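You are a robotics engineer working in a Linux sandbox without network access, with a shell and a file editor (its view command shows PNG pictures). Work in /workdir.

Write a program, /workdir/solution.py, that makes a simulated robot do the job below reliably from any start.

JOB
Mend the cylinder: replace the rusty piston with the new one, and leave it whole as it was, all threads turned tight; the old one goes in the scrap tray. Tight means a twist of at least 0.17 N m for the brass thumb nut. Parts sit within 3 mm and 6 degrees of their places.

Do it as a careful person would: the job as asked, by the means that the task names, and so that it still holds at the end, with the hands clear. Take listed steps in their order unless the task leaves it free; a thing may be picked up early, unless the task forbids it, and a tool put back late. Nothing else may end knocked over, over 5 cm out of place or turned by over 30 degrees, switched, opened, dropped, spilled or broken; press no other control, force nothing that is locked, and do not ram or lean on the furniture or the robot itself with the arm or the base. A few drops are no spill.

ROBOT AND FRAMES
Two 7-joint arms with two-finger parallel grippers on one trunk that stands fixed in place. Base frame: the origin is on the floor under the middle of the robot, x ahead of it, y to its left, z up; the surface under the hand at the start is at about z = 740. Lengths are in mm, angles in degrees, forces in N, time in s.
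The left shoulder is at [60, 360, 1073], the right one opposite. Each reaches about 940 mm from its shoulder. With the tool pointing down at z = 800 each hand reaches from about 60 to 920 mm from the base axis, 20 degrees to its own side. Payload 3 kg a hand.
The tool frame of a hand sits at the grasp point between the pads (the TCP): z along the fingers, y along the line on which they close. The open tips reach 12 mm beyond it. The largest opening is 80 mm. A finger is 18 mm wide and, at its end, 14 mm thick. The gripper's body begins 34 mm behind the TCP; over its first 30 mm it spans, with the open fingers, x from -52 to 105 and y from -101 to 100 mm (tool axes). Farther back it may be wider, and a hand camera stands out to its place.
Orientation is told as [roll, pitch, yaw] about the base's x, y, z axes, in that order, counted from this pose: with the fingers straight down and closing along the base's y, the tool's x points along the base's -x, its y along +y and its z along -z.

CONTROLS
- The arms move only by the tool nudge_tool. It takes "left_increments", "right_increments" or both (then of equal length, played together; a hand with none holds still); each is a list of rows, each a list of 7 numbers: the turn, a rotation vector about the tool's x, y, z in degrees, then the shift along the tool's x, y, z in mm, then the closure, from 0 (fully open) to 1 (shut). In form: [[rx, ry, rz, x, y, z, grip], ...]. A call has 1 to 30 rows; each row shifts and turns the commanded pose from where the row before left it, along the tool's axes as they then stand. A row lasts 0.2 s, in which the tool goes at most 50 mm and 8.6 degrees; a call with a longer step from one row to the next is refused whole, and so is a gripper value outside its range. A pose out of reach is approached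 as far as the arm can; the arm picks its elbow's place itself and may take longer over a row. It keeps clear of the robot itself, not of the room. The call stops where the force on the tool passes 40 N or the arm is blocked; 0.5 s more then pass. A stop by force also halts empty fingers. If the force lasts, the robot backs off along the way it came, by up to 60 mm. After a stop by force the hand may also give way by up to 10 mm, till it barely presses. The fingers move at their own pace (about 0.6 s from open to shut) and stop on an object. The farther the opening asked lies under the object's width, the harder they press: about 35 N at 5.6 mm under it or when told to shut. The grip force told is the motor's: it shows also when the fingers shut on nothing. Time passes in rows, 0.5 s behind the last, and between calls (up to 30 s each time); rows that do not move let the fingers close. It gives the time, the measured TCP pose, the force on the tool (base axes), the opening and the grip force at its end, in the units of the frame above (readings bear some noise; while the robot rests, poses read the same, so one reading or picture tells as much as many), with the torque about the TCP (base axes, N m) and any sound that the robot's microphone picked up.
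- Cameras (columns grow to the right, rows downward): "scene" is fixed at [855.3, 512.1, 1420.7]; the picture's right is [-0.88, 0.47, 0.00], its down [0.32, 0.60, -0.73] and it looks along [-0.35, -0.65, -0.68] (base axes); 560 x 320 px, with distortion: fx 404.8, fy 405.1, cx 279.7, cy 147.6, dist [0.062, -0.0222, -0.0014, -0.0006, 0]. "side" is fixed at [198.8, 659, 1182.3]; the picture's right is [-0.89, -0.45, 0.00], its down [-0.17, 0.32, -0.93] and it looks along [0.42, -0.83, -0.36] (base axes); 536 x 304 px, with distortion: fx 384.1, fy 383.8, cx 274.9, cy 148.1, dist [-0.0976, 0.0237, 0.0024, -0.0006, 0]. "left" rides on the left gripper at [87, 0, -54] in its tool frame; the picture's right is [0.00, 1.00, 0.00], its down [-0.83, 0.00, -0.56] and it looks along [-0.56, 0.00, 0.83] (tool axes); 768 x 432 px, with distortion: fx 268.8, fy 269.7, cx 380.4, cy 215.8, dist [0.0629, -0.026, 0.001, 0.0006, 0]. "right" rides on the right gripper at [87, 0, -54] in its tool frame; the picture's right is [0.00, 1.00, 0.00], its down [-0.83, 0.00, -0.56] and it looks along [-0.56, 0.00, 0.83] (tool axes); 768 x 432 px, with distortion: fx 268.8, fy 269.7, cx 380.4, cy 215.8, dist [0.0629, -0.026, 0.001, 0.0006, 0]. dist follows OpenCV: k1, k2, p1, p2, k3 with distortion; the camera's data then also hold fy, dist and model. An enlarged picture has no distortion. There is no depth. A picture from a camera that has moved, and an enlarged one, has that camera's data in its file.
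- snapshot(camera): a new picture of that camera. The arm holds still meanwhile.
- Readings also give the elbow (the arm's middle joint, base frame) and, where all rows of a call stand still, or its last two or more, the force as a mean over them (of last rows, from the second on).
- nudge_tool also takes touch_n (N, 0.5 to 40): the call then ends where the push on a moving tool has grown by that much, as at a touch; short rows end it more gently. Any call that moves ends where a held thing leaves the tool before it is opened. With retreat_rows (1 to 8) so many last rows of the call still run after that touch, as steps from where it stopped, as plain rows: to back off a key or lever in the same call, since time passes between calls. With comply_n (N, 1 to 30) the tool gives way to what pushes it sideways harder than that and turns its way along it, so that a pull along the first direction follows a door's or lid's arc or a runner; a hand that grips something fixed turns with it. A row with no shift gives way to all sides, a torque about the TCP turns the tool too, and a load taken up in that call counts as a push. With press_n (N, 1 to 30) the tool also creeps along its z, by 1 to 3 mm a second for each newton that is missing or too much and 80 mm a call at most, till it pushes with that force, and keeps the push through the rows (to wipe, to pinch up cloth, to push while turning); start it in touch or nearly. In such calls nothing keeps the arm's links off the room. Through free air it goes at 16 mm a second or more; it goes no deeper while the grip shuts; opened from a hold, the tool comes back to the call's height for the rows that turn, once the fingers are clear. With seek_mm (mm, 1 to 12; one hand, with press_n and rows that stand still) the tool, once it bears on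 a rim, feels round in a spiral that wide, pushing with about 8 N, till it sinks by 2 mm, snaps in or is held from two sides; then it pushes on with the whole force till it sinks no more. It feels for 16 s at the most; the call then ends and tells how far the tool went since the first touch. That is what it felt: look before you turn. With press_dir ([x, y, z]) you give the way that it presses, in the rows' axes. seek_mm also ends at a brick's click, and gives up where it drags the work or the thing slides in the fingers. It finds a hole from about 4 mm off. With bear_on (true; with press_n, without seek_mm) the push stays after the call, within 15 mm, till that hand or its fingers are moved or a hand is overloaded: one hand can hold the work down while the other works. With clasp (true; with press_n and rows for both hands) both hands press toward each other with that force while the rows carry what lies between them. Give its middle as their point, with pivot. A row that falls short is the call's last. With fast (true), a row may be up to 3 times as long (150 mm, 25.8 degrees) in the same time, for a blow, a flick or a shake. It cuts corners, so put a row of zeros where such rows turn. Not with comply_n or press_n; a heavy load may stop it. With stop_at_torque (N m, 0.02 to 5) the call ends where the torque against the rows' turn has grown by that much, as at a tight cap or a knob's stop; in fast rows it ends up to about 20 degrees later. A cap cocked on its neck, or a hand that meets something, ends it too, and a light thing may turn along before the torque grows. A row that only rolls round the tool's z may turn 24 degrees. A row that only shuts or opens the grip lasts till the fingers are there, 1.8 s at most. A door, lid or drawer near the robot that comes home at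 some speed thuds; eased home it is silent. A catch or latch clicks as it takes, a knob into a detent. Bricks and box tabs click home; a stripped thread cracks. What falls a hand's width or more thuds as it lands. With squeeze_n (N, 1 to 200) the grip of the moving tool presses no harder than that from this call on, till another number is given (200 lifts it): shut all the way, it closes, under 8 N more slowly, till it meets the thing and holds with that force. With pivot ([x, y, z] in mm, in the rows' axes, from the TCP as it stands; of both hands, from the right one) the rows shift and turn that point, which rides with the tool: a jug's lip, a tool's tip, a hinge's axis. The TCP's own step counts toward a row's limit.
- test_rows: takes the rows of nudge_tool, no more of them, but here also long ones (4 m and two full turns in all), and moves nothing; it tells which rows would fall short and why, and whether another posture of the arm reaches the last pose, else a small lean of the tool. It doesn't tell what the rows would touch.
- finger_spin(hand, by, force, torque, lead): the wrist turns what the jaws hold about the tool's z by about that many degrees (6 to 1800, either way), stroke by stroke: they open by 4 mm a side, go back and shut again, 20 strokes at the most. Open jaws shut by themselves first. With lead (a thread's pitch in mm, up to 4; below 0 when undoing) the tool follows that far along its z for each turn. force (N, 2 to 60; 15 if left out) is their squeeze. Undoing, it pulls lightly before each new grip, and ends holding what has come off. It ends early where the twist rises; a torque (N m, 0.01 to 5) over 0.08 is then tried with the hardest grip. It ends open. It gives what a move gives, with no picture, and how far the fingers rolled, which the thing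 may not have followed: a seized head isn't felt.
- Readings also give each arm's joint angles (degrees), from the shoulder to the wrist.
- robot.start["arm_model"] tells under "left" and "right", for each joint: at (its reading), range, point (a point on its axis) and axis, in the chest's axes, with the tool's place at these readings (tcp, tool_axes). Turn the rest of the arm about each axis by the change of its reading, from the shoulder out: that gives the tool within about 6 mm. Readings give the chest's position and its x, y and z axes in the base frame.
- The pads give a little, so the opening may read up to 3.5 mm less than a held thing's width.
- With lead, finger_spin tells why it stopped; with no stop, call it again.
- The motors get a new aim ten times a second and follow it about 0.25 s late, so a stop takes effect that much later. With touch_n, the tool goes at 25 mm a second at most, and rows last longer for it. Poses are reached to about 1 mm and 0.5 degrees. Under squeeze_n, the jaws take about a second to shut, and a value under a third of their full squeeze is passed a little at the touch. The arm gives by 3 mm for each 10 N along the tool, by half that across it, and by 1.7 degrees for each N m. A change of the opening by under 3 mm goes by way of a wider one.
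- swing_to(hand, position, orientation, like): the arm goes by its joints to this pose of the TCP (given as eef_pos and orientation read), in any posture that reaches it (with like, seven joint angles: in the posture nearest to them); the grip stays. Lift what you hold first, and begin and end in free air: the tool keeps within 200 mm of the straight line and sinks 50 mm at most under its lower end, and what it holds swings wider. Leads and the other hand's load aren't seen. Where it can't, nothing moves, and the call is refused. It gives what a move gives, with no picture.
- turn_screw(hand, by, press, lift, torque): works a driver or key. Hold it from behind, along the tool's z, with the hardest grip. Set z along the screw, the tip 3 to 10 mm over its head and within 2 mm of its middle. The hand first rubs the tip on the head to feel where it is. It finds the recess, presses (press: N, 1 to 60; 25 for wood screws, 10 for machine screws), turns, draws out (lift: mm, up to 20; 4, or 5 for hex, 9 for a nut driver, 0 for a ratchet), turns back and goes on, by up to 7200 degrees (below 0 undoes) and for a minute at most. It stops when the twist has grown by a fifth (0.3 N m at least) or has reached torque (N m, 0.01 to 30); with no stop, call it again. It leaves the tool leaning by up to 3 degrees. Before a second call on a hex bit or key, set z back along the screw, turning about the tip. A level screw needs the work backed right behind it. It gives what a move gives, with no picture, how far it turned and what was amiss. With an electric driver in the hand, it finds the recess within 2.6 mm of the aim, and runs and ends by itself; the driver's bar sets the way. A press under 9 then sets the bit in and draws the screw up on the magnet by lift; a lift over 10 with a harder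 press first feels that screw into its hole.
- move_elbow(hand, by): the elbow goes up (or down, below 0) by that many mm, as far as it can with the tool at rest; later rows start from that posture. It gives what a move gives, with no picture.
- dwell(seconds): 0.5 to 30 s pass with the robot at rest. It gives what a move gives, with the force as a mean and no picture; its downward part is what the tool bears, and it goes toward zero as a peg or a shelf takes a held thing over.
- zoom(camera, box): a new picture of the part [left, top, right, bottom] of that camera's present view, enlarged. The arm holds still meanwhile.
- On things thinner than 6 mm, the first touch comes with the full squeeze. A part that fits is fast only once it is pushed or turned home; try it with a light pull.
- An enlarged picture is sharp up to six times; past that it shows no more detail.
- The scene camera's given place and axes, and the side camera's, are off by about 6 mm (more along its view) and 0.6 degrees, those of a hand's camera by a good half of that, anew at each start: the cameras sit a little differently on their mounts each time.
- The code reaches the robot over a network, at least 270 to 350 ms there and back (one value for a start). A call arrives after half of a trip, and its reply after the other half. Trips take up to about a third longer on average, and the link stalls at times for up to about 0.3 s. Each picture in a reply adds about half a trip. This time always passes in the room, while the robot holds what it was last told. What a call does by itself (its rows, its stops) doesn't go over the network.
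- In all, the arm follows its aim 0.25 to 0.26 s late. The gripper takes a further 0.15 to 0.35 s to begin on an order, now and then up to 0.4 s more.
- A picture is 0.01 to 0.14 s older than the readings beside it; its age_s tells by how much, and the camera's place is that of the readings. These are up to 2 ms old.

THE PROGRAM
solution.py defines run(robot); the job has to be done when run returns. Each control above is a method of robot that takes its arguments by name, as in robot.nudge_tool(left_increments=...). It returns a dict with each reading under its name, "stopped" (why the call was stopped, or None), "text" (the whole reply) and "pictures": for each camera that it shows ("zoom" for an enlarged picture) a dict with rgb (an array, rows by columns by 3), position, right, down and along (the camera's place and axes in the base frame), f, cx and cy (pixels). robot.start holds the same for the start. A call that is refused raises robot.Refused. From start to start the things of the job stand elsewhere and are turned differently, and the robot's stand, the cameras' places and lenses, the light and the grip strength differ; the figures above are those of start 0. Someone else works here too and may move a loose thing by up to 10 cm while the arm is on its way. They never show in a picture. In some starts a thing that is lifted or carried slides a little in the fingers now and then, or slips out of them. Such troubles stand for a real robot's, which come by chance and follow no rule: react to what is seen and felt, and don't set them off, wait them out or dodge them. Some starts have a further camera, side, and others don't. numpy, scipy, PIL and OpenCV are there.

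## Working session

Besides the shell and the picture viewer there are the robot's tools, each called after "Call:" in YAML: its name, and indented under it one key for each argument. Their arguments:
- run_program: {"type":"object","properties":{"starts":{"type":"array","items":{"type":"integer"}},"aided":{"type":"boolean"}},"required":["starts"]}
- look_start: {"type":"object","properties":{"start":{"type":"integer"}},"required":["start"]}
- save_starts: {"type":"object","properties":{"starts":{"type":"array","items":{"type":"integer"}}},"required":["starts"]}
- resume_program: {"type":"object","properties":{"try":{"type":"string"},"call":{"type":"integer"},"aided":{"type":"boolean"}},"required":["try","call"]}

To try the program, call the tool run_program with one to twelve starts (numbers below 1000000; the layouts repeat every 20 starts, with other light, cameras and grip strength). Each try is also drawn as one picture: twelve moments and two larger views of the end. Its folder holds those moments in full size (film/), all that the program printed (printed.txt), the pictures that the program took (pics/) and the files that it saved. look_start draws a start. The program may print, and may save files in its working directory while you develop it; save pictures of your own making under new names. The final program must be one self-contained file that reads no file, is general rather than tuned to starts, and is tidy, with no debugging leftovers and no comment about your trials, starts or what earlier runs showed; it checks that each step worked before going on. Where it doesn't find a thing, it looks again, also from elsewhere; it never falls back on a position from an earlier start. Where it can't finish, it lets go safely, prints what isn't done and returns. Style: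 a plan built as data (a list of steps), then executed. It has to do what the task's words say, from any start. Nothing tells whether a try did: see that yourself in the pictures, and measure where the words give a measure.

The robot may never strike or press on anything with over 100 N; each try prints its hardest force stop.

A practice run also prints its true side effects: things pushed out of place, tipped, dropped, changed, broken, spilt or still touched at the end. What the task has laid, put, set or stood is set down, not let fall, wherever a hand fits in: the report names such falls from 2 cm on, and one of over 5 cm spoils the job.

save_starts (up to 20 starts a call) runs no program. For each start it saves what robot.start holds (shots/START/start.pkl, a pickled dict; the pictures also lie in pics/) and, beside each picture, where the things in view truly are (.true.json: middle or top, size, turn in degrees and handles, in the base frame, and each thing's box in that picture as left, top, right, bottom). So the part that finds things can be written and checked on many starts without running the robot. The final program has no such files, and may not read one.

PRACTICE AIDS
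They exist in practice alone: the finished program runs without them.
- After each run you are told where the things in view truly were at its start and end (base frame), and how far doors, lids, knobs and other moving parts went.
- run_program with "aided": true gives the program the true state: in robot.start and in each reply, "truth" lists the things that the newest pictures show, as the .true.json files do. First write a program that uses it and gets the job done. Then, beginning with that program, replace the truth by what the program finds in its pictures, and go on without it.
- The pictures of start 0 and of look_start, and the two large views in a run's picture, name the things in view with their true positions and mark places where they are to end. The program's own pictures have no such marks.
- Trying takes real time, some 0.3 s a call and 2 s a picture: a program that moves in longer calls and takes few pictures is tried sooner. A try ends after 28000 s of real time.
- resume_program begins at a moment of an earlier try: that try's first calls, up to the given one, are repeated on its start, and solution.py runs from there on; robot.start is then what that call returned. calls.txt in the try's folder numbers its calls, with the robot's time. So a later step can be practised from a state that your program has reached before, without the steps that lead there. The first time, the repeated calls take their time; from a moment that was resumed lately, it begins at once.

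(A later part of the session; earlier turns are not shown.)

```bash
cd /workdir && cat src/p1.py src/p2.py
```

```text
"""Mend the demonstration cylinder: swap its rusty piston for the new one.

The hand cameras are calibrated on the thumb nuts, every part is looked at
just before it is gripped or fitted, and every step checks its own result.
Lengths are in mm, angles in degrees; a pose is a 4 x 4 matrix in the base frame.
"""
from dataclasses import dataclass, replace
from itertools import permutations, product

import cv2
import numpy as np
from scipy.ndimage import map_coordinates
from scipy.optimize import least_squares
from scipy.spatial import KDTree
from scipy.spatial.transform import Rotation


class Setback(Exception):
    """A step did not work out and may be tried again."""


# ---------------------------------------------------------------- geometry

def frame(shift=(0, 0, 0), turn=(0, 0, 0)):
    """The pose with this position and this rotation vector."""
    pose = np.eye(4)
    pose[:3, :3] = cv2.Rodrigues(np.radians(np.array(turn, float)))[0]
    pose[:3, 3] = shift
    return pose


def upright(position, yaw=0.0):
    return frame(position, (0, 0, yaw))


def raised(pose, by):
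    return frame((0, 0, by)) @ pose


def inverse(pose):
    return np.linalg.inv(pose)


def apply(pose, points):
    return np.asarray(points, float) @ pose[:3, :3].T + pose[:3, 3]


def along_axes(pose, vector):
    """The parts of a vector along the x, y and z of a pose, or of many at once."""
    return np.einsum("...i,...ij->j...", vector, pose[..., :3, :3])


def unit(vectors):
    return vectors / np.linalg.norm(vectors, axis=-1, keepdims=True)


def turn_of(pose):
    return np.degrees(Rotation.from_matrix(pose[:3, :3]).as_rotvec())


def yaw_of(pose):
    return np.degrees(np.arctan2(pose[..., 1, 0] - pose[..., 0, 1], pose[..., 0, 0] + pose[..., 1, 1]))


def heading_of(pose):
    """The bearing of the x axis; unlike the yaw it also makes sense upside down."""
    return np.degrees(np.arctan2(pose[1, 0], pose[0, 0]))


def tilt_of(pose):
    return np.degrees(np.arccos(np.clip(pose[..., 2, 2], -1, 1)))


def flipped(pose, about):
    """The pose turned over, about a line along its x that lies this far up its z."""
    return pose @ frame((0, 0, 2 * about), (180, 0, 0))


def apart(one, other):
    return np.linalg.norm(one[:3, 3] - other[:3, 3])


def turned(one, other):
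    return np.linalg.norm(turn_of(inverse(one) @ other))


def nearest_angle(angle, to, period=360.0):
    return angle + period * np.round((to - angle) / period)


FINGERS_DOWN = np.diag([-1.0, 1.0, -1.0, 1.0])
TURNS = np.array([frame(turn=(0, 0, yaw)) for yaw in range(0, 360, 15)])


def tool_pose(position, yaw, lean=0.0):
    """The tool pointing down; a positive lean swings the fingers away from the camera."""
    return upright(position, yaw) @ frame(turn=(0, -lean, 0)) @ FINGERS_DOWN


def tool_yaw(tool):
    return yaw_of(tool @ FINGERS_DOWN)


def lean_of(tool):
    return 180 - tilt_of(tool)


def withdrawn(tool, by):
    return tool @ frame((0, 0, -by))


COMPASS = np.array([[np.cos(a), np.sin(a)] for a in np.radians(np.arange(0, 360, 5))])


def lathe(*profile, every=1):
    """Points on a round body with these (radius, height) circles."""
    ring = COMPASS[::every]
    return np.concatenate([np.c_[r * ring, np.full(len(ring), z)] for r, z in profile])


def slab(half_x, half_y, heights, corner=0.0):
    """Points on a box with rounded upright edges."""
    ring = np.sign(COMPASS + 1e-9) * [half_x - corner, half_y - corner] + corner * COMPASS
    return np.concatenate([np.c_[ring, np.full(len(ring), z)] for z in heights])


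def lattice(low, high, spacing=9.0):
    """Points all through the box between two corners."""
    return np.array(list(product(*(np.linspace(a, b, int(np.ceil((b - a) / spacing)) + 1) for a, b in zip(low, high)))))


def sheet(half_x, half_y, height):
    return lattice((-half_x, -half_y, height), (half_x, half_y, height))


# ---------------------------------------------------------------- the things of the job

@dataclass(frozen=True)
class Hold:
    """A place on a thing for the pads."""
    centre: tuple
    width: float
    opening: float      # of the jaws on their way to it
    short: float = 0.0  # the TCP stops this far short of the centre
    roll: float = 0.0   # about the thing's x; at 0 the jaws close along its y
    on_boss: bool = False   # whether only the fingertips have it, by a low round boss

    def grip(self, yaw, lean):
        """The thing's pose in the frame of a tool that holds it here."""
        return inverse(withdrawn(frame(self.centre, (self.roll, 0, 0)) @ tool_pose((0, 0, 0), yaw, lean), self.short))


@dataclass(frozen=True, eq=False)
class Kind:
    """A sort of thing; its origin is the middle of its foot."""
    colour: str
    hull: np.ndarray        # its coloured patch stays inside the outline of these points
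    core: np.ndarray        # and covers the outline of these
    skin: np.ndarray        # points all over it, for a hand to miss
    holds: tuple = ()       # the first is the one for fitting it
    leans: tuple = (0,)     # at which it may be gripped for that
    play: float = 8.0       # how far it can slide in the fingers and still be held
    is_round: bool = True

    @property
    def middle(self):
        return (self.hull.min(0) + self.hull.max(0)) / 2


TABLE_LEVEL = 740.0
MAT_LEVEL = TABLE_LEVEL + 12.0
LEAFLET_GAP, LEAFLET_SLOPE, LEAFLET_TOP = 20.0, np.radians(26), 1005.0  # it leans back from behind the mat
TRAY_HALF, TRAY_FLOOR = np.array([80.0, 60.0]), 4.0
BASE_PLATE = (80.0, 60.0, 14.5)     # half x, half y and height of the edges of the bare metal faces
COVER_PLATE = (58.0, 25.0, 20.0)
BASE_TOP, COVER_UNDERSIDE = 16.0, 4.0
STUD_OFFSET = 44.0                  # from the bore's axis, along the cylinder's x
PISTON_SEAT, COVER_SEAT, NUT_SEAT = 34.0, 76.0, 96.0
BARREL_TOP, STUD_TOP, ROD_TOP = 80.0, 107.0, 128.0
THREAD_LENGTH, THREAD_PITCH = 6.08, 1.0

CYLINDER_SKIN = np.concatenate([sheet(*BASE_PLATE[:2], BASE_TOP), sheet(58, 25, PISTON_SEAT), sheet(8, 45, PISTON_SEAT),
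                                lathe((25.0, BARREL_TOP), (12.0, BARREL_TOP), every=4),
                                *(lathe((3.0, STUD_TOP), every=18) + (side * STUD_OFFSET, 0, 0) for side in (-1, 1))])

NUT_RIM = ((11.8, 15.0), (12.4, 14.2))
NUT = Kind("brass", lathe(*NUT_RIM, (12.4, 4.0), (7.5, 0.0)), lathe(*NUT_RIM),
           lathe((7.5, 0.0), (12.4, 3.5), (12.4, 15.0), (4.0, 15.0), every=6),
           (*(Hold((0, 0, z), 24.4, 33.0, short) for z, short in ((9.25, 5.75), (12.0, 7.5), (7.0, 7.5))),
            *(Hold((0, 0, 7.5), 14.6, 26.0, 8.0, roll) for roll in (90, -90)), Hold((0, 0, 6.0), 24.4, 33.0, 10.0),
            *(Hold((0, 0, 7.5), 14.6, 22.0, 14.0, roll) for roll in (90, -90))))

BUSH_RIM = ((11.0, 26.0), (11.6, 25.2))
COVER = Kind("brass", lathe(*BUSH_RIM, (11.6, 20.0)), lathe(*BUSH_RIM),
             np.r_[sheet(*COVER_PLATE), sheet(*COVER_PLATE[:2], COVER_UNDERSIDE),
                   lathe((19.0, 0.0), (11.6, 26.0), every=6)],
             (*(Hold((x, 0, 13.0), 49.6, 68.0, 8.0) for x in (0, 27, -27)),
              *(Hold((x, 0, 12.0), 15.6, 32.0, 5.0, roll) for x in (34, -34) for roll in (90, -90)),
              Hold((0, 0, 23.0), 23.0, 36.0, 9.7, on_boss=True),
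              Hold((0, 0, 2.0), 38.0, 50.0, 10.3, 180, on_boss=True)),
             is_round=False)

PISTON_HEAD = ((18.8, 0.0), (19.5, 0.8), (19.5, 16.2), (18.8, 17.0))
PISTON_ROD = tuple((6.0, z) for z in range(24, 95, 10))
PISTON_BODY = (lathe((19.5, 0.0), (19.5, 17.0), (12.0, 17.0), *PISTON_ROD, every=6),
               (Hold((0, 0, 72.0), 11.4, 34.0), Hold((0, 0, 39.0), 11.4, 30.0, 2.5),
                *(Hold((0, 0, 8.5), 38.6, 58.0, short) for short in (1.0, 6.0)),
                *(Hold((0, 0, 8.5), 16.6, 32.0, 21.0, roll) for roll in (90, -90))),
               (0, 12, 24, -12), 30.0)
NEW_PISTON = Kind("blue", lathe(*PISTON_HEAD), lathe(*PISTON_HEAD), *PISTON_BODY)
RUSTY_PISTON = Kind("rust", lathe(*PISTON_HEAD, (6.0, 80.0)), lathe(*PISTON_HEAD, (0.0, 79.0)), *PISTON_BODY)

TRAY = Kind("red", np.r_[slab(*TRAY_HALF - 3, (0,), 10), slab(*TRAY_HALF, (30,), 10)], lathe((5.0, 15.0)),
            np.r_[sheet(*TRAY_HALF, TRAY_FLOOR), [p for p in sheet(*TRAY_HALF, 30) if (abs(p[:2]) == TRAY_HALF).any()]],
            is_round=False)


@dataclass(eq=False)
class Thing:
    name: str
    kind: Kind
    seat: np.ndarray = None     # its place in the cylinder's frame
    entry: float = 0.0          # how far over that place it first meets the cylinder
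    fitted: bool = False        # whether it is on the cylinder
    proud: float = 0.0          # how far over its place it then sits
    pose: np.ndarray = None     # where it was last seen while loose
    sure: bool = False          # whether that pose was measured from close by


@dataclass(eq=False)
class Load:
    """One way to have a thing in the fingers."""
    thing: Thing
    hold: Hold
    grip: np.ndarray            # the thing's pose in the tool's frame
    exact: bool = False         # whether that is known well enough to fit the thing
    seen: np.ndarray = None     # the same pose as the camera last made it out


# ---------------------------------------------------------------- pictures

MAT_COLOUR = np.array([0.67, 1.0, 0.97])


@dataclass
class Patch:
    """A connected area of one colour, in undistorted picture coordinates at unit distance."""
    edge: np.ndarray
    middle: np.ndarray
    area: float


def middle_and_area(outline):
    """Of an outline given in thousandths."""
    moments = cv2.moments(outline)
    area = max(moments["m00"], 1e-9)
    return np.array([moments["m10"], moments["m01"]]) / area / 1000, area / 1e6


def white_balance(picture, otherwise):
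    """The gains that give the mat its own colour in this camera."""
    pixels = picture["rgb"].reshape(-1, 3).astype(float)
    r, g, b = pixels.T
    on_mat = (g - r > 0.1 * (g + r + 10)) & (abs(b - g) < 0.15 * (b + g + 10)) & (g > 30)
    if on_mat.mean() < 0.05:
        return otherwise
    seen = np.median(pixels[on_mat], axis=0)
    return MAT_COLOUR * seen[1] / seen


def camera_pose(picture):
    pose = frame(picture["position"])
    axes = np.array([picture["right"], picture["down"], picture["along"]]).T
    pose[:3, :3] = Rotation.from_matrix(axes).as_matrix()
    return pose


class Lens:
    def __init__(self, picture):
        self.focal = np.array([picture["f"], picture.get("fy", picture["f"])], float)
        self.centre = np.array([picture["cx"], picture["cy"]], float)
        self.bend = np.array(picture.get("dist", np.zeros(5)), float)
        self.size = np.array(picture["rgb"].shape[1::-1])

    def pixels(self, points):
        """Where points, given in the camera's frame, show; far outside if they do not."""
        x, y = (points[..., i] / np.maximum(points[..., 2], 1e-3) for i in (0, 1))
        k1, k2, p1, p2, k3 = self.bend
        shrink = np.minimum(1.0, 2.0 / np.maximum(np.hypot(x, y), 1e-9))
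        x, y = x * shrink, y * shrink
        rr = x * x + y * y
        radial = 1 + rr * (k1 + rr * (k2 + rr * k3))
        bent = np.stack([x * radial + 2 * p1 * x * y + p2 * (rr + 2 * x * x),
                         y * radial + 2 * p2 * x * y + p1 * (rr + 2 * y * y)], axis=-1)
        return bent / shrink[..., None] * self.focal + self.centre

    def rays(self, pixels):
        bent = (np.asarray(pixels, float) - self.centre) / self.focal
        return cv2.undistortPoints(bent.reshape(-1, 1, 2), np.eye(3), self.bend).reshape(-1, 2)


class View:
    """A picture, reduced to two colour contrasts, with the pose of its camera."""

    def __init__(self, picture, gains, correction=np.eye(4)):
        self.lens = Lens(picture)
        self.given = camera_pose(picture)
        self.pose = self.given @ correction
        r, g, b = cv2.split(cv2.GaussianBlur((picture["rgb"] * gains).astype(np.float32), (0, 0), 0.7))
        self.warm = (r - g) / (r + g + 10)
        self.yellow = (g - b) / (g + b + 10)
        self.light = g

    def mask(self, colour, but=()):
        """Where a colour shows, outside the outlines of the point sets `but`."""
        warm, yellow = self.warm, self.yellow
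        glare = (self.light > 200) & (warm < 0.04)
        mask = {
            "mat": lambda: (warm < -0.11) & (abs(yellow) < 0.1),
            "metal": lambda: (abs(warm + 0.01) < 0.07) & (abs(yellow) < 0.1),
            "wood": lambda: (warm > 0.03) & (yellow > 0.09),
            "brass": lambda: (yellow > np.where(glare, 0.17, 0.31)) & (abs(warm - 0.05) < 0.17),
            "blue": lambda: (yellow < -0.13) & (warm < -0.08),
            "red": lambda: warm > 0.33,
            "rust": lambda: (warm > 0.04) & (warm < 0.36) & (yellow > 0.04) & (yellow < 0.3) & (yellow < 1.4 * warm),
        }[colour]().astype(np.uint8)
        for points in but:
            pixels = self.lens.pixels(apply(inverse(self.pose), points))
            cv2.fillConvexPoly(mask, cv2.convexHull(np.clip(pixels, -1e4, 1e4).round().astype(np.int32)), 0)
        return mask

    def sample(self, image, points, outside=np.nan):
        """The values of an image of this view at points in the room."""
        pixels = self.lens.pixels(apply(inverse(self.pose), points))
        return map_coordinates(image.astype(np.float32), [pixels[..., 1], pixels[..., 0]], order=1, cval=outside)

    def at_height(self, ray, height):
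        direction = self.pose[:3, :3] @ [*ray, 1.0]
        return self.pose[:3, 3] + direction * (height - self.pose[2, 3]) / min(direction[2], -1e-3)

    def flattened(self, points):
        """Points in the room as undistorted picture coordinates."""
        local = apply(inverse(self.pose), points)
        return local[:, :2] / np.maximum(local[:, 2:], 1e-3)

    def patches(self, colour, near, but=()):
        """The patches of a colour; gaps and specks of 2 mm at the point `near` are smoothed away."""
        scale = self.lens.focal[0] / max(apply(inverse(self.pose), near)[2], 60.0)
        brush = cv2.getStructuringElement(cv2.MORPH_ELLIPSE, (2 * int(1.2 * scale + 0.5) + 1,) * 2)
        mask = cv2.morphologyEx(cv2.morphologyEx(self.mask(colour, but), cv2.MORPH_CLOSE, brush), cv2.MORPH_OPEN, brush)
        found = []
        for contour in cv2.findContours(mask, cv2.RETR_EXTERNAL, cv2.CHAIN_APPROX_NONE)[0]:
            if len(contour) < 12:
                continue
            hull = cv2.convexHull(contour)
            points = contour[::max(1, len(contour) // 150), 0].astype(float)
            inside = np.all((points > 1) & (points < self.lens.size - 2), axis=1)
            outer = np.array([cv2.pointPolygonTest(hull, tuple(p), True) < 1 + 0.4 * scale for p in points])
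            if (inside & outer).sum() < 8:
                continue
            points = points[inside & outer]
            outward = points - hull[:, 0].mean(0)
            points += 0.5 * outward / np.maximum(np.linalg.norm(outward, axis=1, keepdims=True), 1)
            outline = self.lens.rays(hull[:, 0]).astype(np.float32) * 1000
            found.append(Patch(self.lens.rays(points), *middle_and_area(outline)))
        return found

    def silhouette(self, points):
        """The outline of points in the room, in thousandths of undistorted picture coordinates."""
        return cv2.convexHull(self.flattened(points).astype(np.float32) * 1000)

    def match(self, patch, kind, pose):
        """How many mm a patch lies from where a thing would show, and what share of its area it has."""
        middle, area = middle_and_area(self.silhouette(apply(pose, kind.hull)))
        depth = apply(inverse(self.pose) @ pose, kind.middle)[2]
        return np.linalg.norm(patch.middle - middle) * abs(depth), patch.area / area

    def patch_of(self, kind, pose, within, but=()):
        """The patch that shows a thing expected at this pose, or None."""
        matches = [(*self.match(patch, kind, pose), patch)
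                   for patch in self.patches(kind.colour, apply(pose, kind.middle), but)]
        matches = [(distance, patch) for distance, share, patch in matches if distance < within and 0.4 < share < 2.2]
        return min(matches, key=lambda match: match[0])[1] if matches else None

    def sightings(self, kind, but):
        """Poses of all that could be this kind of thing standing on the mat, with their patches."""
        found = [(upright(self.at_height(patch.middle, MAT_LEVEL + kind.middle[2]) - kind.middle), patch)
                 for patch in self.patches(kind.colour, self.at_height((0, 0), MAT_LEVEL), but)]
        return [(pose, patch) for pose, patch in found if 0.45 < self.match(patch, kind, pose)[1] < 2.0]


def outline_miss(camera, edge, kind, pose):
    """By what angle, in radians, each ray of a patch's edge misses the outline of a thing."""
    def beyond(points):
        local = apply(inverse(camera) @ pose, points)
        flat = local[:, :2] / np.maximum(local[:, 2:], 1.0)
        corners = flat[cv2.convexHull(flat.astype(np.float32), returnPoints=False)[:, 0]]
        normals = (np.roll(corners, -1, axis=0) - corners) @ [[0, -1], [1, 0]]
        normals /= np.linalg.norm(normals, axis=1, keepdims=True) + 1e-12
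        return (edge @ normals.T - (corners * normals).sum(1)).max(1)
    return np.maximum(beyond(kind.hull), 0) + np.minimum(beyond(kind.core), 0)


def solve(misses, patches, spread, tolerance):
    """The values near zero that fit most misses to this tolerance, and the typical miss that is left.

    Errors along an edge hang together, so a patch counts as eight measurements.
    """
    def descend(start, scale):
        def residuals(values):
            miss = misses(values * spread)
            softened = np.sign(miss) * scale * np.sqrt(np.log1p((miss / scale) ** 2))
            return np.r_[softened * np.sqrt(8 * patches / len(miss)) / tolerance, values]
        return least_squares(residuals, start, ftol=1e-3, xtol=1e-4, max_nfev=25)

    zero = np.zeros(len(spread))
    rough = descend(zero, 30 * tolerance).x
    best = min(descend(zero, tolerance), descend(rough, tolerance), key=lambda fit: fit.cost)
    return best.x * spread, np.percentile(abs(misses(best.x * spread)), 70)


def fit_outline(kind, seen, guess, spread, tolerance=0.3, axes=None):
    """Fit a pose to (view, patch) pairs; gives it and the typical miss in mm.

    `spread` says how far it may stray from the guess: three shifts and three turns
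    in the frame `axes`, else in the thing's own about its middle; 0 holds one fast.
    """
    spread = np.array(spread, float)
    axes = guess @ frame(kind.middle) if axes is None else axes
    within = inverse(axes) @ guess
    ranges = [apart(view.pose, guess @ frame(kind.middle)) for view, _ in seen]

    def pose_at(values):
        change = np.zeros(6)
        change[spread > 0] = values
        return axes @ frame(change[:3], change[3:]) @ within

    def misses(values):
        return np.concatenate([distance * outline_miss(view.pose, patch.edge, kind, pose_at(values))
                               for (view, patch), distance in zip(seen, ranges)])

    values, miss = solve(misses, len(seen), spread[spread > 0], tolerance)
    return pose_at(values), miss


def enclosing(kind, view, patch, guess):
    """The upright pose near a guess whose outline takes in a patch that may be partly hidden, or None."""
    pose, _ = fit_outline(kind, [(view, patch)], guess, (50, 50, 0, 0, 0, 90), 1.0)
    spill = apart(view.pose, pose) * np.percentile(outline_miss(view.pose, patch.edge, kind, pose), 90)
    return pose if spill < 4 else None


def fit_cameras(seen, cylinder):
    """Fit the cameras' mounting errors and the cylinder's pose to (camera, view, patch, nut) sightings."""
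    cameras = sorted({camera for camera, *_ in seen})

    def unpack(values):
        corrections = {camera: frame(v[:3], v[3:]) for camera, v in zip(cameras, values[3:].reshape(-1, 6))}
        return corrections, cylinder @ upright((*values[:2], 0), values[2])

    def misses(values):
        corrections, pose = unpack(values)
        return np.concatenate([apart(view.given, cylinder @ nut.seat)
                               * outline_miss(view.given @ corrections[camera], patch.edge[::3], NUT, pose @ nut.seat)
                               for camera, view, patch, nut in seen])

    values, miss = solve(misses, len(seen), np.array([15, 15, 3] + [4, 4, 4, 0.4, 0.4, 0.4] * len(cameras)), 0.2)
    return (*unpack(values), miss)


def crossing(seen):
    """The point nearest to the rays through the middles of (view, patch) pairs."""
    matrix, vector = np.zeros((3, 3)), np.zeros(3)
    for view, patch in seen:
        ray = view.pose[:3, :3] @ [*patch.middle, 1.0]
        across = np.eye(3) - np.outer(ray, ray) / (ray @ ray)
        matrix, vector = matrix + across, vector + across @ view.pose[:3, 3]
    return np.linalg.solve(matrix, vector)


def search_plate(view, plate, xs, ys, yaws=range(0, 180, 4), but=()):
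    """The likeliest pose of a bare metal rectangle on the mat, from a grid of poses; None if there is none."""
    half_x, half_y, top = plate
    cell = xs[1] - xs[0]
    points = np.stack(np.meshgrid(xs, ys, [MAT_LEVEL + top], indexing="ij"), axis=-1)[:, :, 0]
    mat, metal = (view.sample(view.mask(colour, but), points, 0.0) for colour in ("mat", "metal"))
    count = int((np.hypot(half_x, half_y) + 12) / cell)
    u, v = np.meshgrid(*[np.arange(-count, count + 1) * cell] * 2, indexing="ij")
    best = (None, 0.5)
    for yaw in yaws:
        c, s = np.cos(np.radians(yaw)), np.sin(np.radians(yaw))
        out = np.maximum(abs(c * u + s * v) - half_x, abs(c * v - s * u) - half_y)
        rings = (out < 0) & (out > -10), (out > 0) & (out < 10)
        inner, outer = ((ring / ring.sum()).astype(np.float32) for ring in rings)
        score = (cv2.filter2D(metal - mat, -1, inner, borderType=cv2.BORDER_CONSTANT)
                 + cv2.filter2D(mat - metal, -1, outer, borderType=cv2.BORDER_CONSTANT)) / 2
        i, j = np.unravel_index(score.argmax(), score.shape)
        if score[i, j] > best[1]:
            best = (upright((xs[i], ys[j], MAT_LEVEL), yaw), score[i, j])
    return best[0]


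def plate_edges(plate, spacing):
    """Spots along the four edges of a rectangle, and the outward direction at each."""
    edges = np.array([np.roll([(sign * plate[axis], along), (sign, 0)], axis, axis=1)
                      for axis in (0, 1) for sign in (-1, 1)
                      for along in np.arange(5 - plate[1 - axis], plate[1 - axis] - 4, spacing)])
    return edges[:, 0], edges[:, 1]


def fit_plate(view, plate, guess, screen=None):
    """Fit an upright pose to the edges where a metal rectangle meets the mat; None if too few show.

    Edges behind or right beside the outline of the points `screen` do not count.
    """
    (spots, normals), top = plate_edges(plate, 2.0), plate[2]
    if screen is not None:
        outline = view.silhouette(screen)
        rays = view.flattened(apply(guess, np.c_[spots, np.full(len(spots), top)]))
        shown = [cv2.pointPolygonTest(outline, tuple(1000 * ray), True) < -35 for ray in rays]
        spots, normals = spots[shown], normals[shown]
    slopes = np.c_[normals, np.radians(spots[:, 0] * normals[:, 1] - spots[:, 1] * normals[:, 0]), np.ones(len(spots))]
    pose = guess
    for span in (9.0, 5.0, 3.5):
        lines = spots[:, None] + normals[:, None] * np.linspace(-span, span, 41)[:, None]
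        warm = view.sample(view.warm, apply(pose, np.dstack([lines, np.full(lines.shape[:2], top)])))
        inner, outer = warm[:, :5].mean(1), warm[:, -5:].mean(1)
        clear = np.isfinite(warm).all(1) & (abs(inner + 0.01) < 0.065) & (outer < -0.12)
        if clear.sum() < 20:
            return None
        share = (warm[clear] - outer[clear, None]) / (inner - outer)[clear, None]
        edge = span * (2 * np.clip((share - 0.3) / 0.4, 0, 1).mean(1) - 1)
        fit = least_squares(lambda v: np.r_[slopes[clear] @ v - edge, 3 * (v[3] - 0.3)], np.zeros(4),
                            loss="cauchy", f_scale=span / 12)
        pose = pose @ upright((*fit.x[:2], 0), fit.x[2])
    agreeing = abs(normals[clear][abs(fit.fun[:-1]) < 0.6]).sum(0)
    return pose if agreeing.min() >= 10 and agreeing.sum() >= 0.3 * len(spots) else None


def lying(middle, kind, yaw, tilt):
    """The pose of a thing whose middle is at a point and whose axis tilts toward a bearing."""
    return upright(middle, yaw) @ frame(turn=(0, tilt, 0)) @ frame(-kind.middle)


def with_level_y(pose, kind):
    """The same pose of a round thing, turned about its axis until its y axis is level."""
    return lying(apply(pose, kind.middle), kind, np.degrees(np.arctan2(pose[1, 2], pose[0, 2])), tilt_of(pose))


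def measure(kind, seen):
    """The pose of a thing that shows in several close views, however it lies; None if it is something else."""
    middle, whole = crossing(seen), replace(kind, core=kind.hull) if kind.colour == "brass" else kind
    pose, miss = fit_outline(whole, seen, lying(middle, kind, 0, 0), (20, 20, 20, 0, 0, 0))
    if miss > 0.5:
        pose, miss = min((fit_outline(whole, seen, lying(middle, kind, yaw, tilt), (20, 20, 20, 60, 60, 0))
                          for yaw in range(0, 360, 60) for tilt in (30, 80)), key=lambda fit: fit[1])
    if miss > 1.5:
        return None
    views = [view for view, _ in seen]
    if kind is NEW_PISTON:
        pose = max(pose, flipped(pose, kind.middle[2]), key=lambda pose: rod_shows(views, pose))
    if kind is NUT:
        pose = max(pose, flipped(pose, kind.holds[0].centre[2]), key=lambda pose: bore_shows(views, pose))
    if kind is not COVER:
        return with_level_y(pose, kind)
    if apply(inverse(pose), np.mean([view.pose[:3, 3] for view in views], axis=0))[2] < kind.middle[2]:
        pose = flipped(pose, kind.middle[2])
    poses = pose @ np.array([frame(turn=(0, 0, turn)) for turn in range(0, 180, 2)])
    return fit_cover(views, poses[edge_contrast(views, poses, 2.0).argmax()], (0.5, 0.5, 0.7, 8, 8, 4))


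def rod_shows(views, pose):
    """How well the views bear out a piston's rod at this pose."""
    rod = apply(pose, [(0, 0, z) for z in range(30, 90, 4)])
    return (rod[:, 2].min() > TABLE_LEVEL) + np.mean([view.sample(view.mask("metal"), rod, 0.0) for view in views])


def bore_shows(views, pose):
    """How much darker than the face round it a nut's bore is at this pose, at the end that each view has."""
    def contrast(view):
        end = NUT_RIM[0][1] * (apply(inverse(pose), view.pose[:3, 3])[2] > 0)
        bore, face = (view.sample(view.light, apply(pose, lathe((radius, end))), 0.0).mean() for radius in (2.2, 5.2))
        return (face - bore) / (face + bore + 1)
    return sum(map(contrast, views))


def edge_contrast(views, poses, gap):
    """For each of several poses of the cover, how well the edges of the face in sight stand out across this gap."""
    spots, normals = plate_edges(COVER_PLATE, 4.0)
    total = 0.0
    for view in views:
        face = COVER_PLATE[2] if apply(inverse(poses[0]), view.pose[:3, 3])[2] > 0 else COVER_UNDERSIDE
        pairs = [np.c_[spots + side * gap * normals, np.tile((face, 1.0), (len(spots), 1))] for side in (-1, 1)]
        points = np.einsum("pij,snj->spni", poses[:, :3], pairs)
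        for image, most in ((view.warm, 0.12), (view.light, 25.0)):
            inner, outer = view.sample(image, points)
            total += np.minimum(np.nan_to_num(abs(inner - outer)) / most, 1).mean(1)
    return total


def cover_shows(views, pose, gap):
    return edge_contrast(views, pose[None], gap)[0] > 0.9 * len(views)


def fit_cover(views, guess, spread):
    """The pose that best fits the edges of the cover's plate, by ever narrower rounds of guesses; None if none does."""
    def pose_at(values):
        return guess @ frame(COVER.middle + values[:3], values[3:]) @ frame(-COVER.middle)

    chance, mean = np.random.default_rng(0), np.zeros(6)
    for gap in np.geomspace(3.5, 1.0, 12):
        guesses = chance.normal(mean, spread, (800, 6))
        best = guesses[np.argsort(-edge_contrast(views, np.array([pose_at(values) for values in guesses]), gap))[:30]]
        mean, spread = best.mean(0), 1.4 * best.std(0)
    return pose_at(mean) if cover_shows(views, pose_at(mean), 1.5) else None
```

```bash
cd /workdir && cat src/p3.py
```

```text
# ---------------------------------------------------------------- an arm

FINGER_LENGTH, BODY_BEHIND = 12.0, 34.0     # from the TCP
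HAND_RADIUS = 146.0                         # swept by the gripper's body as it rolls
WRIST_BEHIND, WRIST_ASIDE = 207.0, 88.0     # from the TCP
UPPER_ARM, FOREARM, FOREARM_KINK = 327.0, 393.0, np.radians(12.1)
WRIST_NEAR, WRIST_REACH = 275.0, 700.0      # from the shoulder
LEAST_BEND = 10.0                           # a straighter wrist flips over
MOST_SWIVEL = 125.0                         # of the first joint, which wanders while the upper arm is upright
ROLL_MIDDLE, ROLL_STROKE = -45.0, 288.0     # of the last joint
OVER_THINGS = 1010.0


def hand_boxes(opening, closing_to=None):
    """Wrist, body, camera and fingers as boxes in the tool's frame, by their lowest and highest corners."""
    inner = (closing_to or opening) / 2
    boxes = [[(-65, -65, -260), (65, 65, -150)], [(-52, -101, -150), (52, 101, -44)],
             [(-33, -94, -44), (33, 94, -BODY_BEHIND)], [(52, -32, -120), (98, 32, -48)]]
    for half, thick, back, front in ((9.5, 15, -12, FINGER_LENGTH), (14, 32, -BODY_BEHIND, -12)):
        boxes += [[(-half, inner, back), (half, opening / 2 + thick, front)],
                  [(-half, -opening / 2 - thick, back), (half, -inner, front)]]
    return np.array(boxes)


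def hand_points(opening, closing_to=None, spacing=9.0):
    return np.concatenate([lattice(*box, spacing) for box in hand_boxes(opening, closing_to)])


def corners_of(boxes):
    return np.array([list(product(*box.T)) for box in boxes])


def gap_to(boxes, points):
    """The smallest gap between boxes and points."""
    middles, halves = boxes.mean(1).T[..., None], np.ptp(boxes, axis=1).T[..., None] / 2
    return (abs(np.ascontiguousarray(points.T)[:, None] - middles) - halves).max(0).min()


class Arm:
    """One arm with its gripper and hand camera."""

    def __init__(self, robot, name):
        self.robot, self.name = robot, name
        self.side = 1 if name == "right" else -1
        start = robot.start
        self.shoulder = np.add(start["chest position"], start["arm_model"][name]["point"][1])
        self.rest = tool_pose((350, -480 * self.side, 1100), 0)
        self.easy_joints = start[f"{name}_joint angles"]
        self.read(start)
        self.closure = 1 - min(self.opening, 80.0) / 80
        picture = start["pictures"][name]
        self.lens, self.gains = Lens(picture), white_balance(picture, np.ones(3))
        self.mounts = [inverse(self.pose) @ camera_pose(picture)]
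        self.correction = np.eye(4)     # of the camera's given pose
        self.load = None
        self.stuck = False              # whether its posture has held up a move

    def read(self, reply):
        def reading(key):
            return reply[f"{self.name}_{key}"]
        self.pose = frame(reading("eef_pos"))
        self.pose[:3, :3] = Rotation.from_euler("xyz", reading("orientation"), degrees=True).as_matrix()
        self.pose = self.pose @ FINGERS_DOWN
        self.force = np.array(reply.get(f"{self.name}_mean force", reading("ft_force")))
        self.twist = -self.pose[:3, 2] @ reading("wrist_torque")    # against a clockwise roll
        self.opening = reading("opening")
        self.swivel, *_, self.roll = reading("joint angles")

    @property
    def mount(self):
        """The camera's given pose in the tool's frame, averaged over all looks."""
        return np.mean(self.mounts, axis=0)

    def look(self, points=None, margin=10.0):
        """A view through the hand camera, enlarged round these points if any are given."""
        if points is None:
            picture = self.robot.snapshot(camera=self.name)["pictures"][self.name]
            self.gains = white_balance(picture, self.gains)
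        else:
            local = apply(inverse(self.pose @ self.mount @ self.correction), points)
            pixels = self.lens.pixels(local)
            border = margin * self.lens.focal[0] / max(local[:, 2].min(), 50.0)
            low = np.clip(pixels.min(0) - border, 0, self.lens.size - 40)
            high = np.clip(pixels.max(0) + border, low + 38, self.lens.size - 1)
            picture = self.robot.zoom(camera=self.name, box=[int(v) for v in (*low, *high)])["pictures"]["zoom"]
        view = View(picture, self.gains, self.correction)
        self.mounts.append(inverse(self.pose) @ view.given)
        self.pose[:3, 3] = apply(view.given, inverse(self.mount)[:3, 3])
        return view

    # ---- reach

    def bearing(self, point):
        offset = point - self.shoulder
        return np.degrees(np.arctan2(offset[..., 1], offset[..., 0]))

    def forearm(self, tool):
        """The forearm's direction with the elbow up, and by how many degrees the wrist or elbow is then cramped."""
        z = tool[..., :3, 2]
        hub = tool[..., :3, 3] - WRIST_BEHIND * z - self.shoulder
        aside = unit(np.cross(z, np.cross(unit(hub * (1, 1, 0)) - (0, 0, 0.6), z)))
        wrist = hub - WRIST_ASIDE * aside
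        span = np.linalg.norm(wrist, axis=-1, keepdims=True)
        fold = np.arccos(np.clip((FOREARM ** 2 + span ** 2 - UPPER_ARM ** 2) / (2 * FOREARM * span), -1, 1))
        pitch = np.arcsin(wrist[..., 2:] / span) - fold - FOREARM_KINK
        forearm = np.cos(pitch) * unit(wrist * (1, 1, 0)) + np.sin(pitch) * (0, 0, 1)
        bend = np.degrees(np.arcsin(np.clip((forearm * aside).sum(-1), -1, 1)))
        return forearm, np.maximum(LEAST_BEND - bend, (WRIST_NEAR - span[..., 0]) / 5)

    def middle_yaw(self, tool):
        """The yaw at which the last joint is in the middle of its range, for a tool at this place and lean."""
        x, y, _ = along_axes(tool, np.cross(self.forearm(tool)[0], tool[..., :3, 2]))
        yaw = tool_yaw(tool) + np.degrees(np.arctan2(x, y))
        return nearest_angle(yaw, self.bearing(tool[..., :3, 3])) - self.side * ROLL_MIDDLE

    def yaw(self):
        """The tool's yaw, counted on through whole turns as the last joint has it."""
        return nearest_angle(tool_yaw(self.pose), self.middle_yaw(self.pose) - self.side * (self.roll - ROLL_MIDDLE))

    def roll_room(self, way):
        """How far the tool can still roll clockwise (way 1) or the other way (-1)."""
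        return ROLL_STROKE / 2 + way * (self.yaw() - self.middle_yaw(self.pose))

    def overreach(self, tool):
        """By how many mm a pose lies beyond comfortable reach."""
        x, y, z = along_axes(tool, self.shoulder - tool[..., :3, 3])
        return np.hypot(z + WRIST_BEHIND, np.hypot(x, y) - WRIST_ASIDE) - WRIST_REACH

    def strain(self, tool, wound=0.0):
        """How ill a pose suits the arm, which is best wound this far back from the middle of its clockwise roll."""
        roll = nearest_angle(tool_yaw(tool) - self.middle_yaw(tool), 0)
        overreach, cramp = self.overreach(tool), self.forearm(tool)[1]
        return np.where((overreach > 0) | (cramp > 0) | (abs(roll) > max(130, wound + 6)), np.inf,
                        abs(roll - wound) / 120 + np.maximum(0, overreach + 50) / 40 + np.maximum(0, cramp + 12) / 8)

    def within_reach(self, tool):
        """A high, upright pose, shifted to or from the shoulder as far as the arm needs."""
        while self.overreach(tool) > 0 or self.forearm(tool)[1] > 0:
            tool = frame(unit((self.shoulder - tool[:3, 3]) * (1, 1, 0)) * 5 * np.sign(self.overreach(tool))) @ tool
        return tool

    # ---- moving

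    def row(self, turn=(0, 0, 0), shift=(0, 0, 0)):
        return [*map(float, turn), *map(float, shift), float(self.closure)]

    def jaw_rows(self, opening):
        self.closure = 1 - opening / 80
        return [self.row()]

    def roll_rows(self, angle, step=24.0):
        count = int(np.ceil(abs(angle) / step))
        return [self.row(turn=(0, 0, angle / count)) for _ in range(count)]

    def path(self, targets, step):
        """Poses a row apart on straight moves through the targets; a wide turn goes as the last joint allows."""
        poses, first = [self.pose], self.yaw()
        for target in targets:
            here = poses[-1]
            last = nearest_angle(tool_yaw(target), first)
            if abs(last - first) > 10:
                last = nearest_angle(last, self.middle_yaw(target))
            lean = frame(turn=(0, 0, -first)) @ here
            change = turn_of(inverse(lean) @ frame(turn=(0, 0, -last)) @ target)
            angle = abs(last - first) + np.linalg.norm(change)
            count = max(1, int(np.ceil(max(apart(here, target) / step, angle / 8))))
            for share in np.arange(1, count + 1) / count:
                pose = frame(turn=(0, 0, first + share * (last - first))) @ lean @ frame(turn=share * change)
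                pose[:3, 3] = here[:3, 3] + share * (target[:3, 3] - here[:3, 3])
                poses.append(pose)
            first = last
        return poses

    def rows_through(self, targets, step):
        poses = self.path(targets, step)
        steps = [inverse(a) @ b for a, b in zip(poses, poses[1:])]
        return [self.row(turn_of(s), s[:3, 3]) for s in steps]

    def play(self, rows, **options):
        """Run rows; gives the reason if they were stopped. Notices a lost load."""
        stopped = None
        for first in range(0, len(rows), 30):
            reply = self.robot.nudge_tool(**{f"{self.name}_increments": rows[first:first + 30]}, **options)
            self.read(reply)
            stopped = reply["stopped"]
            if self.load:
                self.load.thing.pose = self.pose @ self.load.grip
                if self.opening < self.load.hold.width - 4 or "left the tool" in (stopped or ""):
                    self.lose_load()
            if stopped:
                break
        return stopped

    def lose_load(self):
        lost, self.load = self.load.thing, None
        lost.sure = False
        raise Setback(f"the {lost.name} slipped out of the fingers")

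    def set_jaws(self, opening, **options):
        self.play(self.jaw_rows(opening), **options)

    def glide(self, targets, step=35.0):
        """Move through free air."""
        stopped = self.play(self.rows_through(targets, step))
        if stopped or apart(self.pose, targets[-1]) > 12 or turned(self.pose, targets[-1]) > 8:
            self.stuck = True
            raise Setback(f"the {self.name} arm did not get where it was going")

    def move(self, *targets, step=35.0):
        """Move through free air, with a pause at each corner so that it is not cut."""
        self.glide(np.repeat(targets, 2, axis=0)[:-1], step)

    def creep(self, target, force=6.0, step=5.0):
        """Move slowly until something is touched; gives whether it was."""
        return bool(self.play(self.rows_through([target], step), touch_n=force))

    def approach(self, target):
        """Creep to a pose where nothing should be in the way, and take out most of the error that is left."""
        for _ in range(4):
            error = target[:3, 3] - self.pose[:3, 3]
            way = np.linalg.norm(error * (1, 1, 0.6))
            if way < 1.0 and turned(self.pose, target) < 1.0:
                break
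            short = 14 * unit(error) if way > 15 else 0.3 * error * (way < 4)
            if self.creep(frame(-short) @ target):
                if apart(self.pose, target) > 3:
                    raise Setback(f"something is in the way of the {self.name} hand")
                break

    def feel_for_hole(self):
        """Press the load down lightly and circle with it until it sinks in."""
        self.play([self.row()] * 3, press_n=8.0, seek_mm=4.0, press_dir=(-self.pose[2, :3]).tolist())

    def rise(self, height):
        if self.pose[2, 3] < height - 3:
            self.move(raised(self.pose, height - self.pose[2, 3]), step=20.0)

    def unknot(self):
        """Leave a bad posture: elbow and hand up, toward the rest pose as far as that goes, then by the joints."""
        self.stuck = False
        for _ in range(3):
            if self.pose[2, 3] < OVER_THINGS - 15:
                self.read(self.robot.move_elbow(hand=self.name, by=150))
                self.play(self.rows_through([raised(self.pose, OVER_THINGS - self.pose[2, 3])], 20.0))
        self.rise(OVER_THINGS - 15)
        self.play(self.rows_through([self.rest], 35.0))
        self.read(self.robot.swing_to(hand=self.name, position=self.rest[:3, 3].tolist(), orientation=[0, 0, 0],
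                                      like=list(self.easy_joints)))

    def go_to_rest(self):
        if apart(self.pose, self.rest) > 20:
            self.move(raised(self.pose, max(0, OVER_THINGS - self.pose[2, 3])), self.rest)
```

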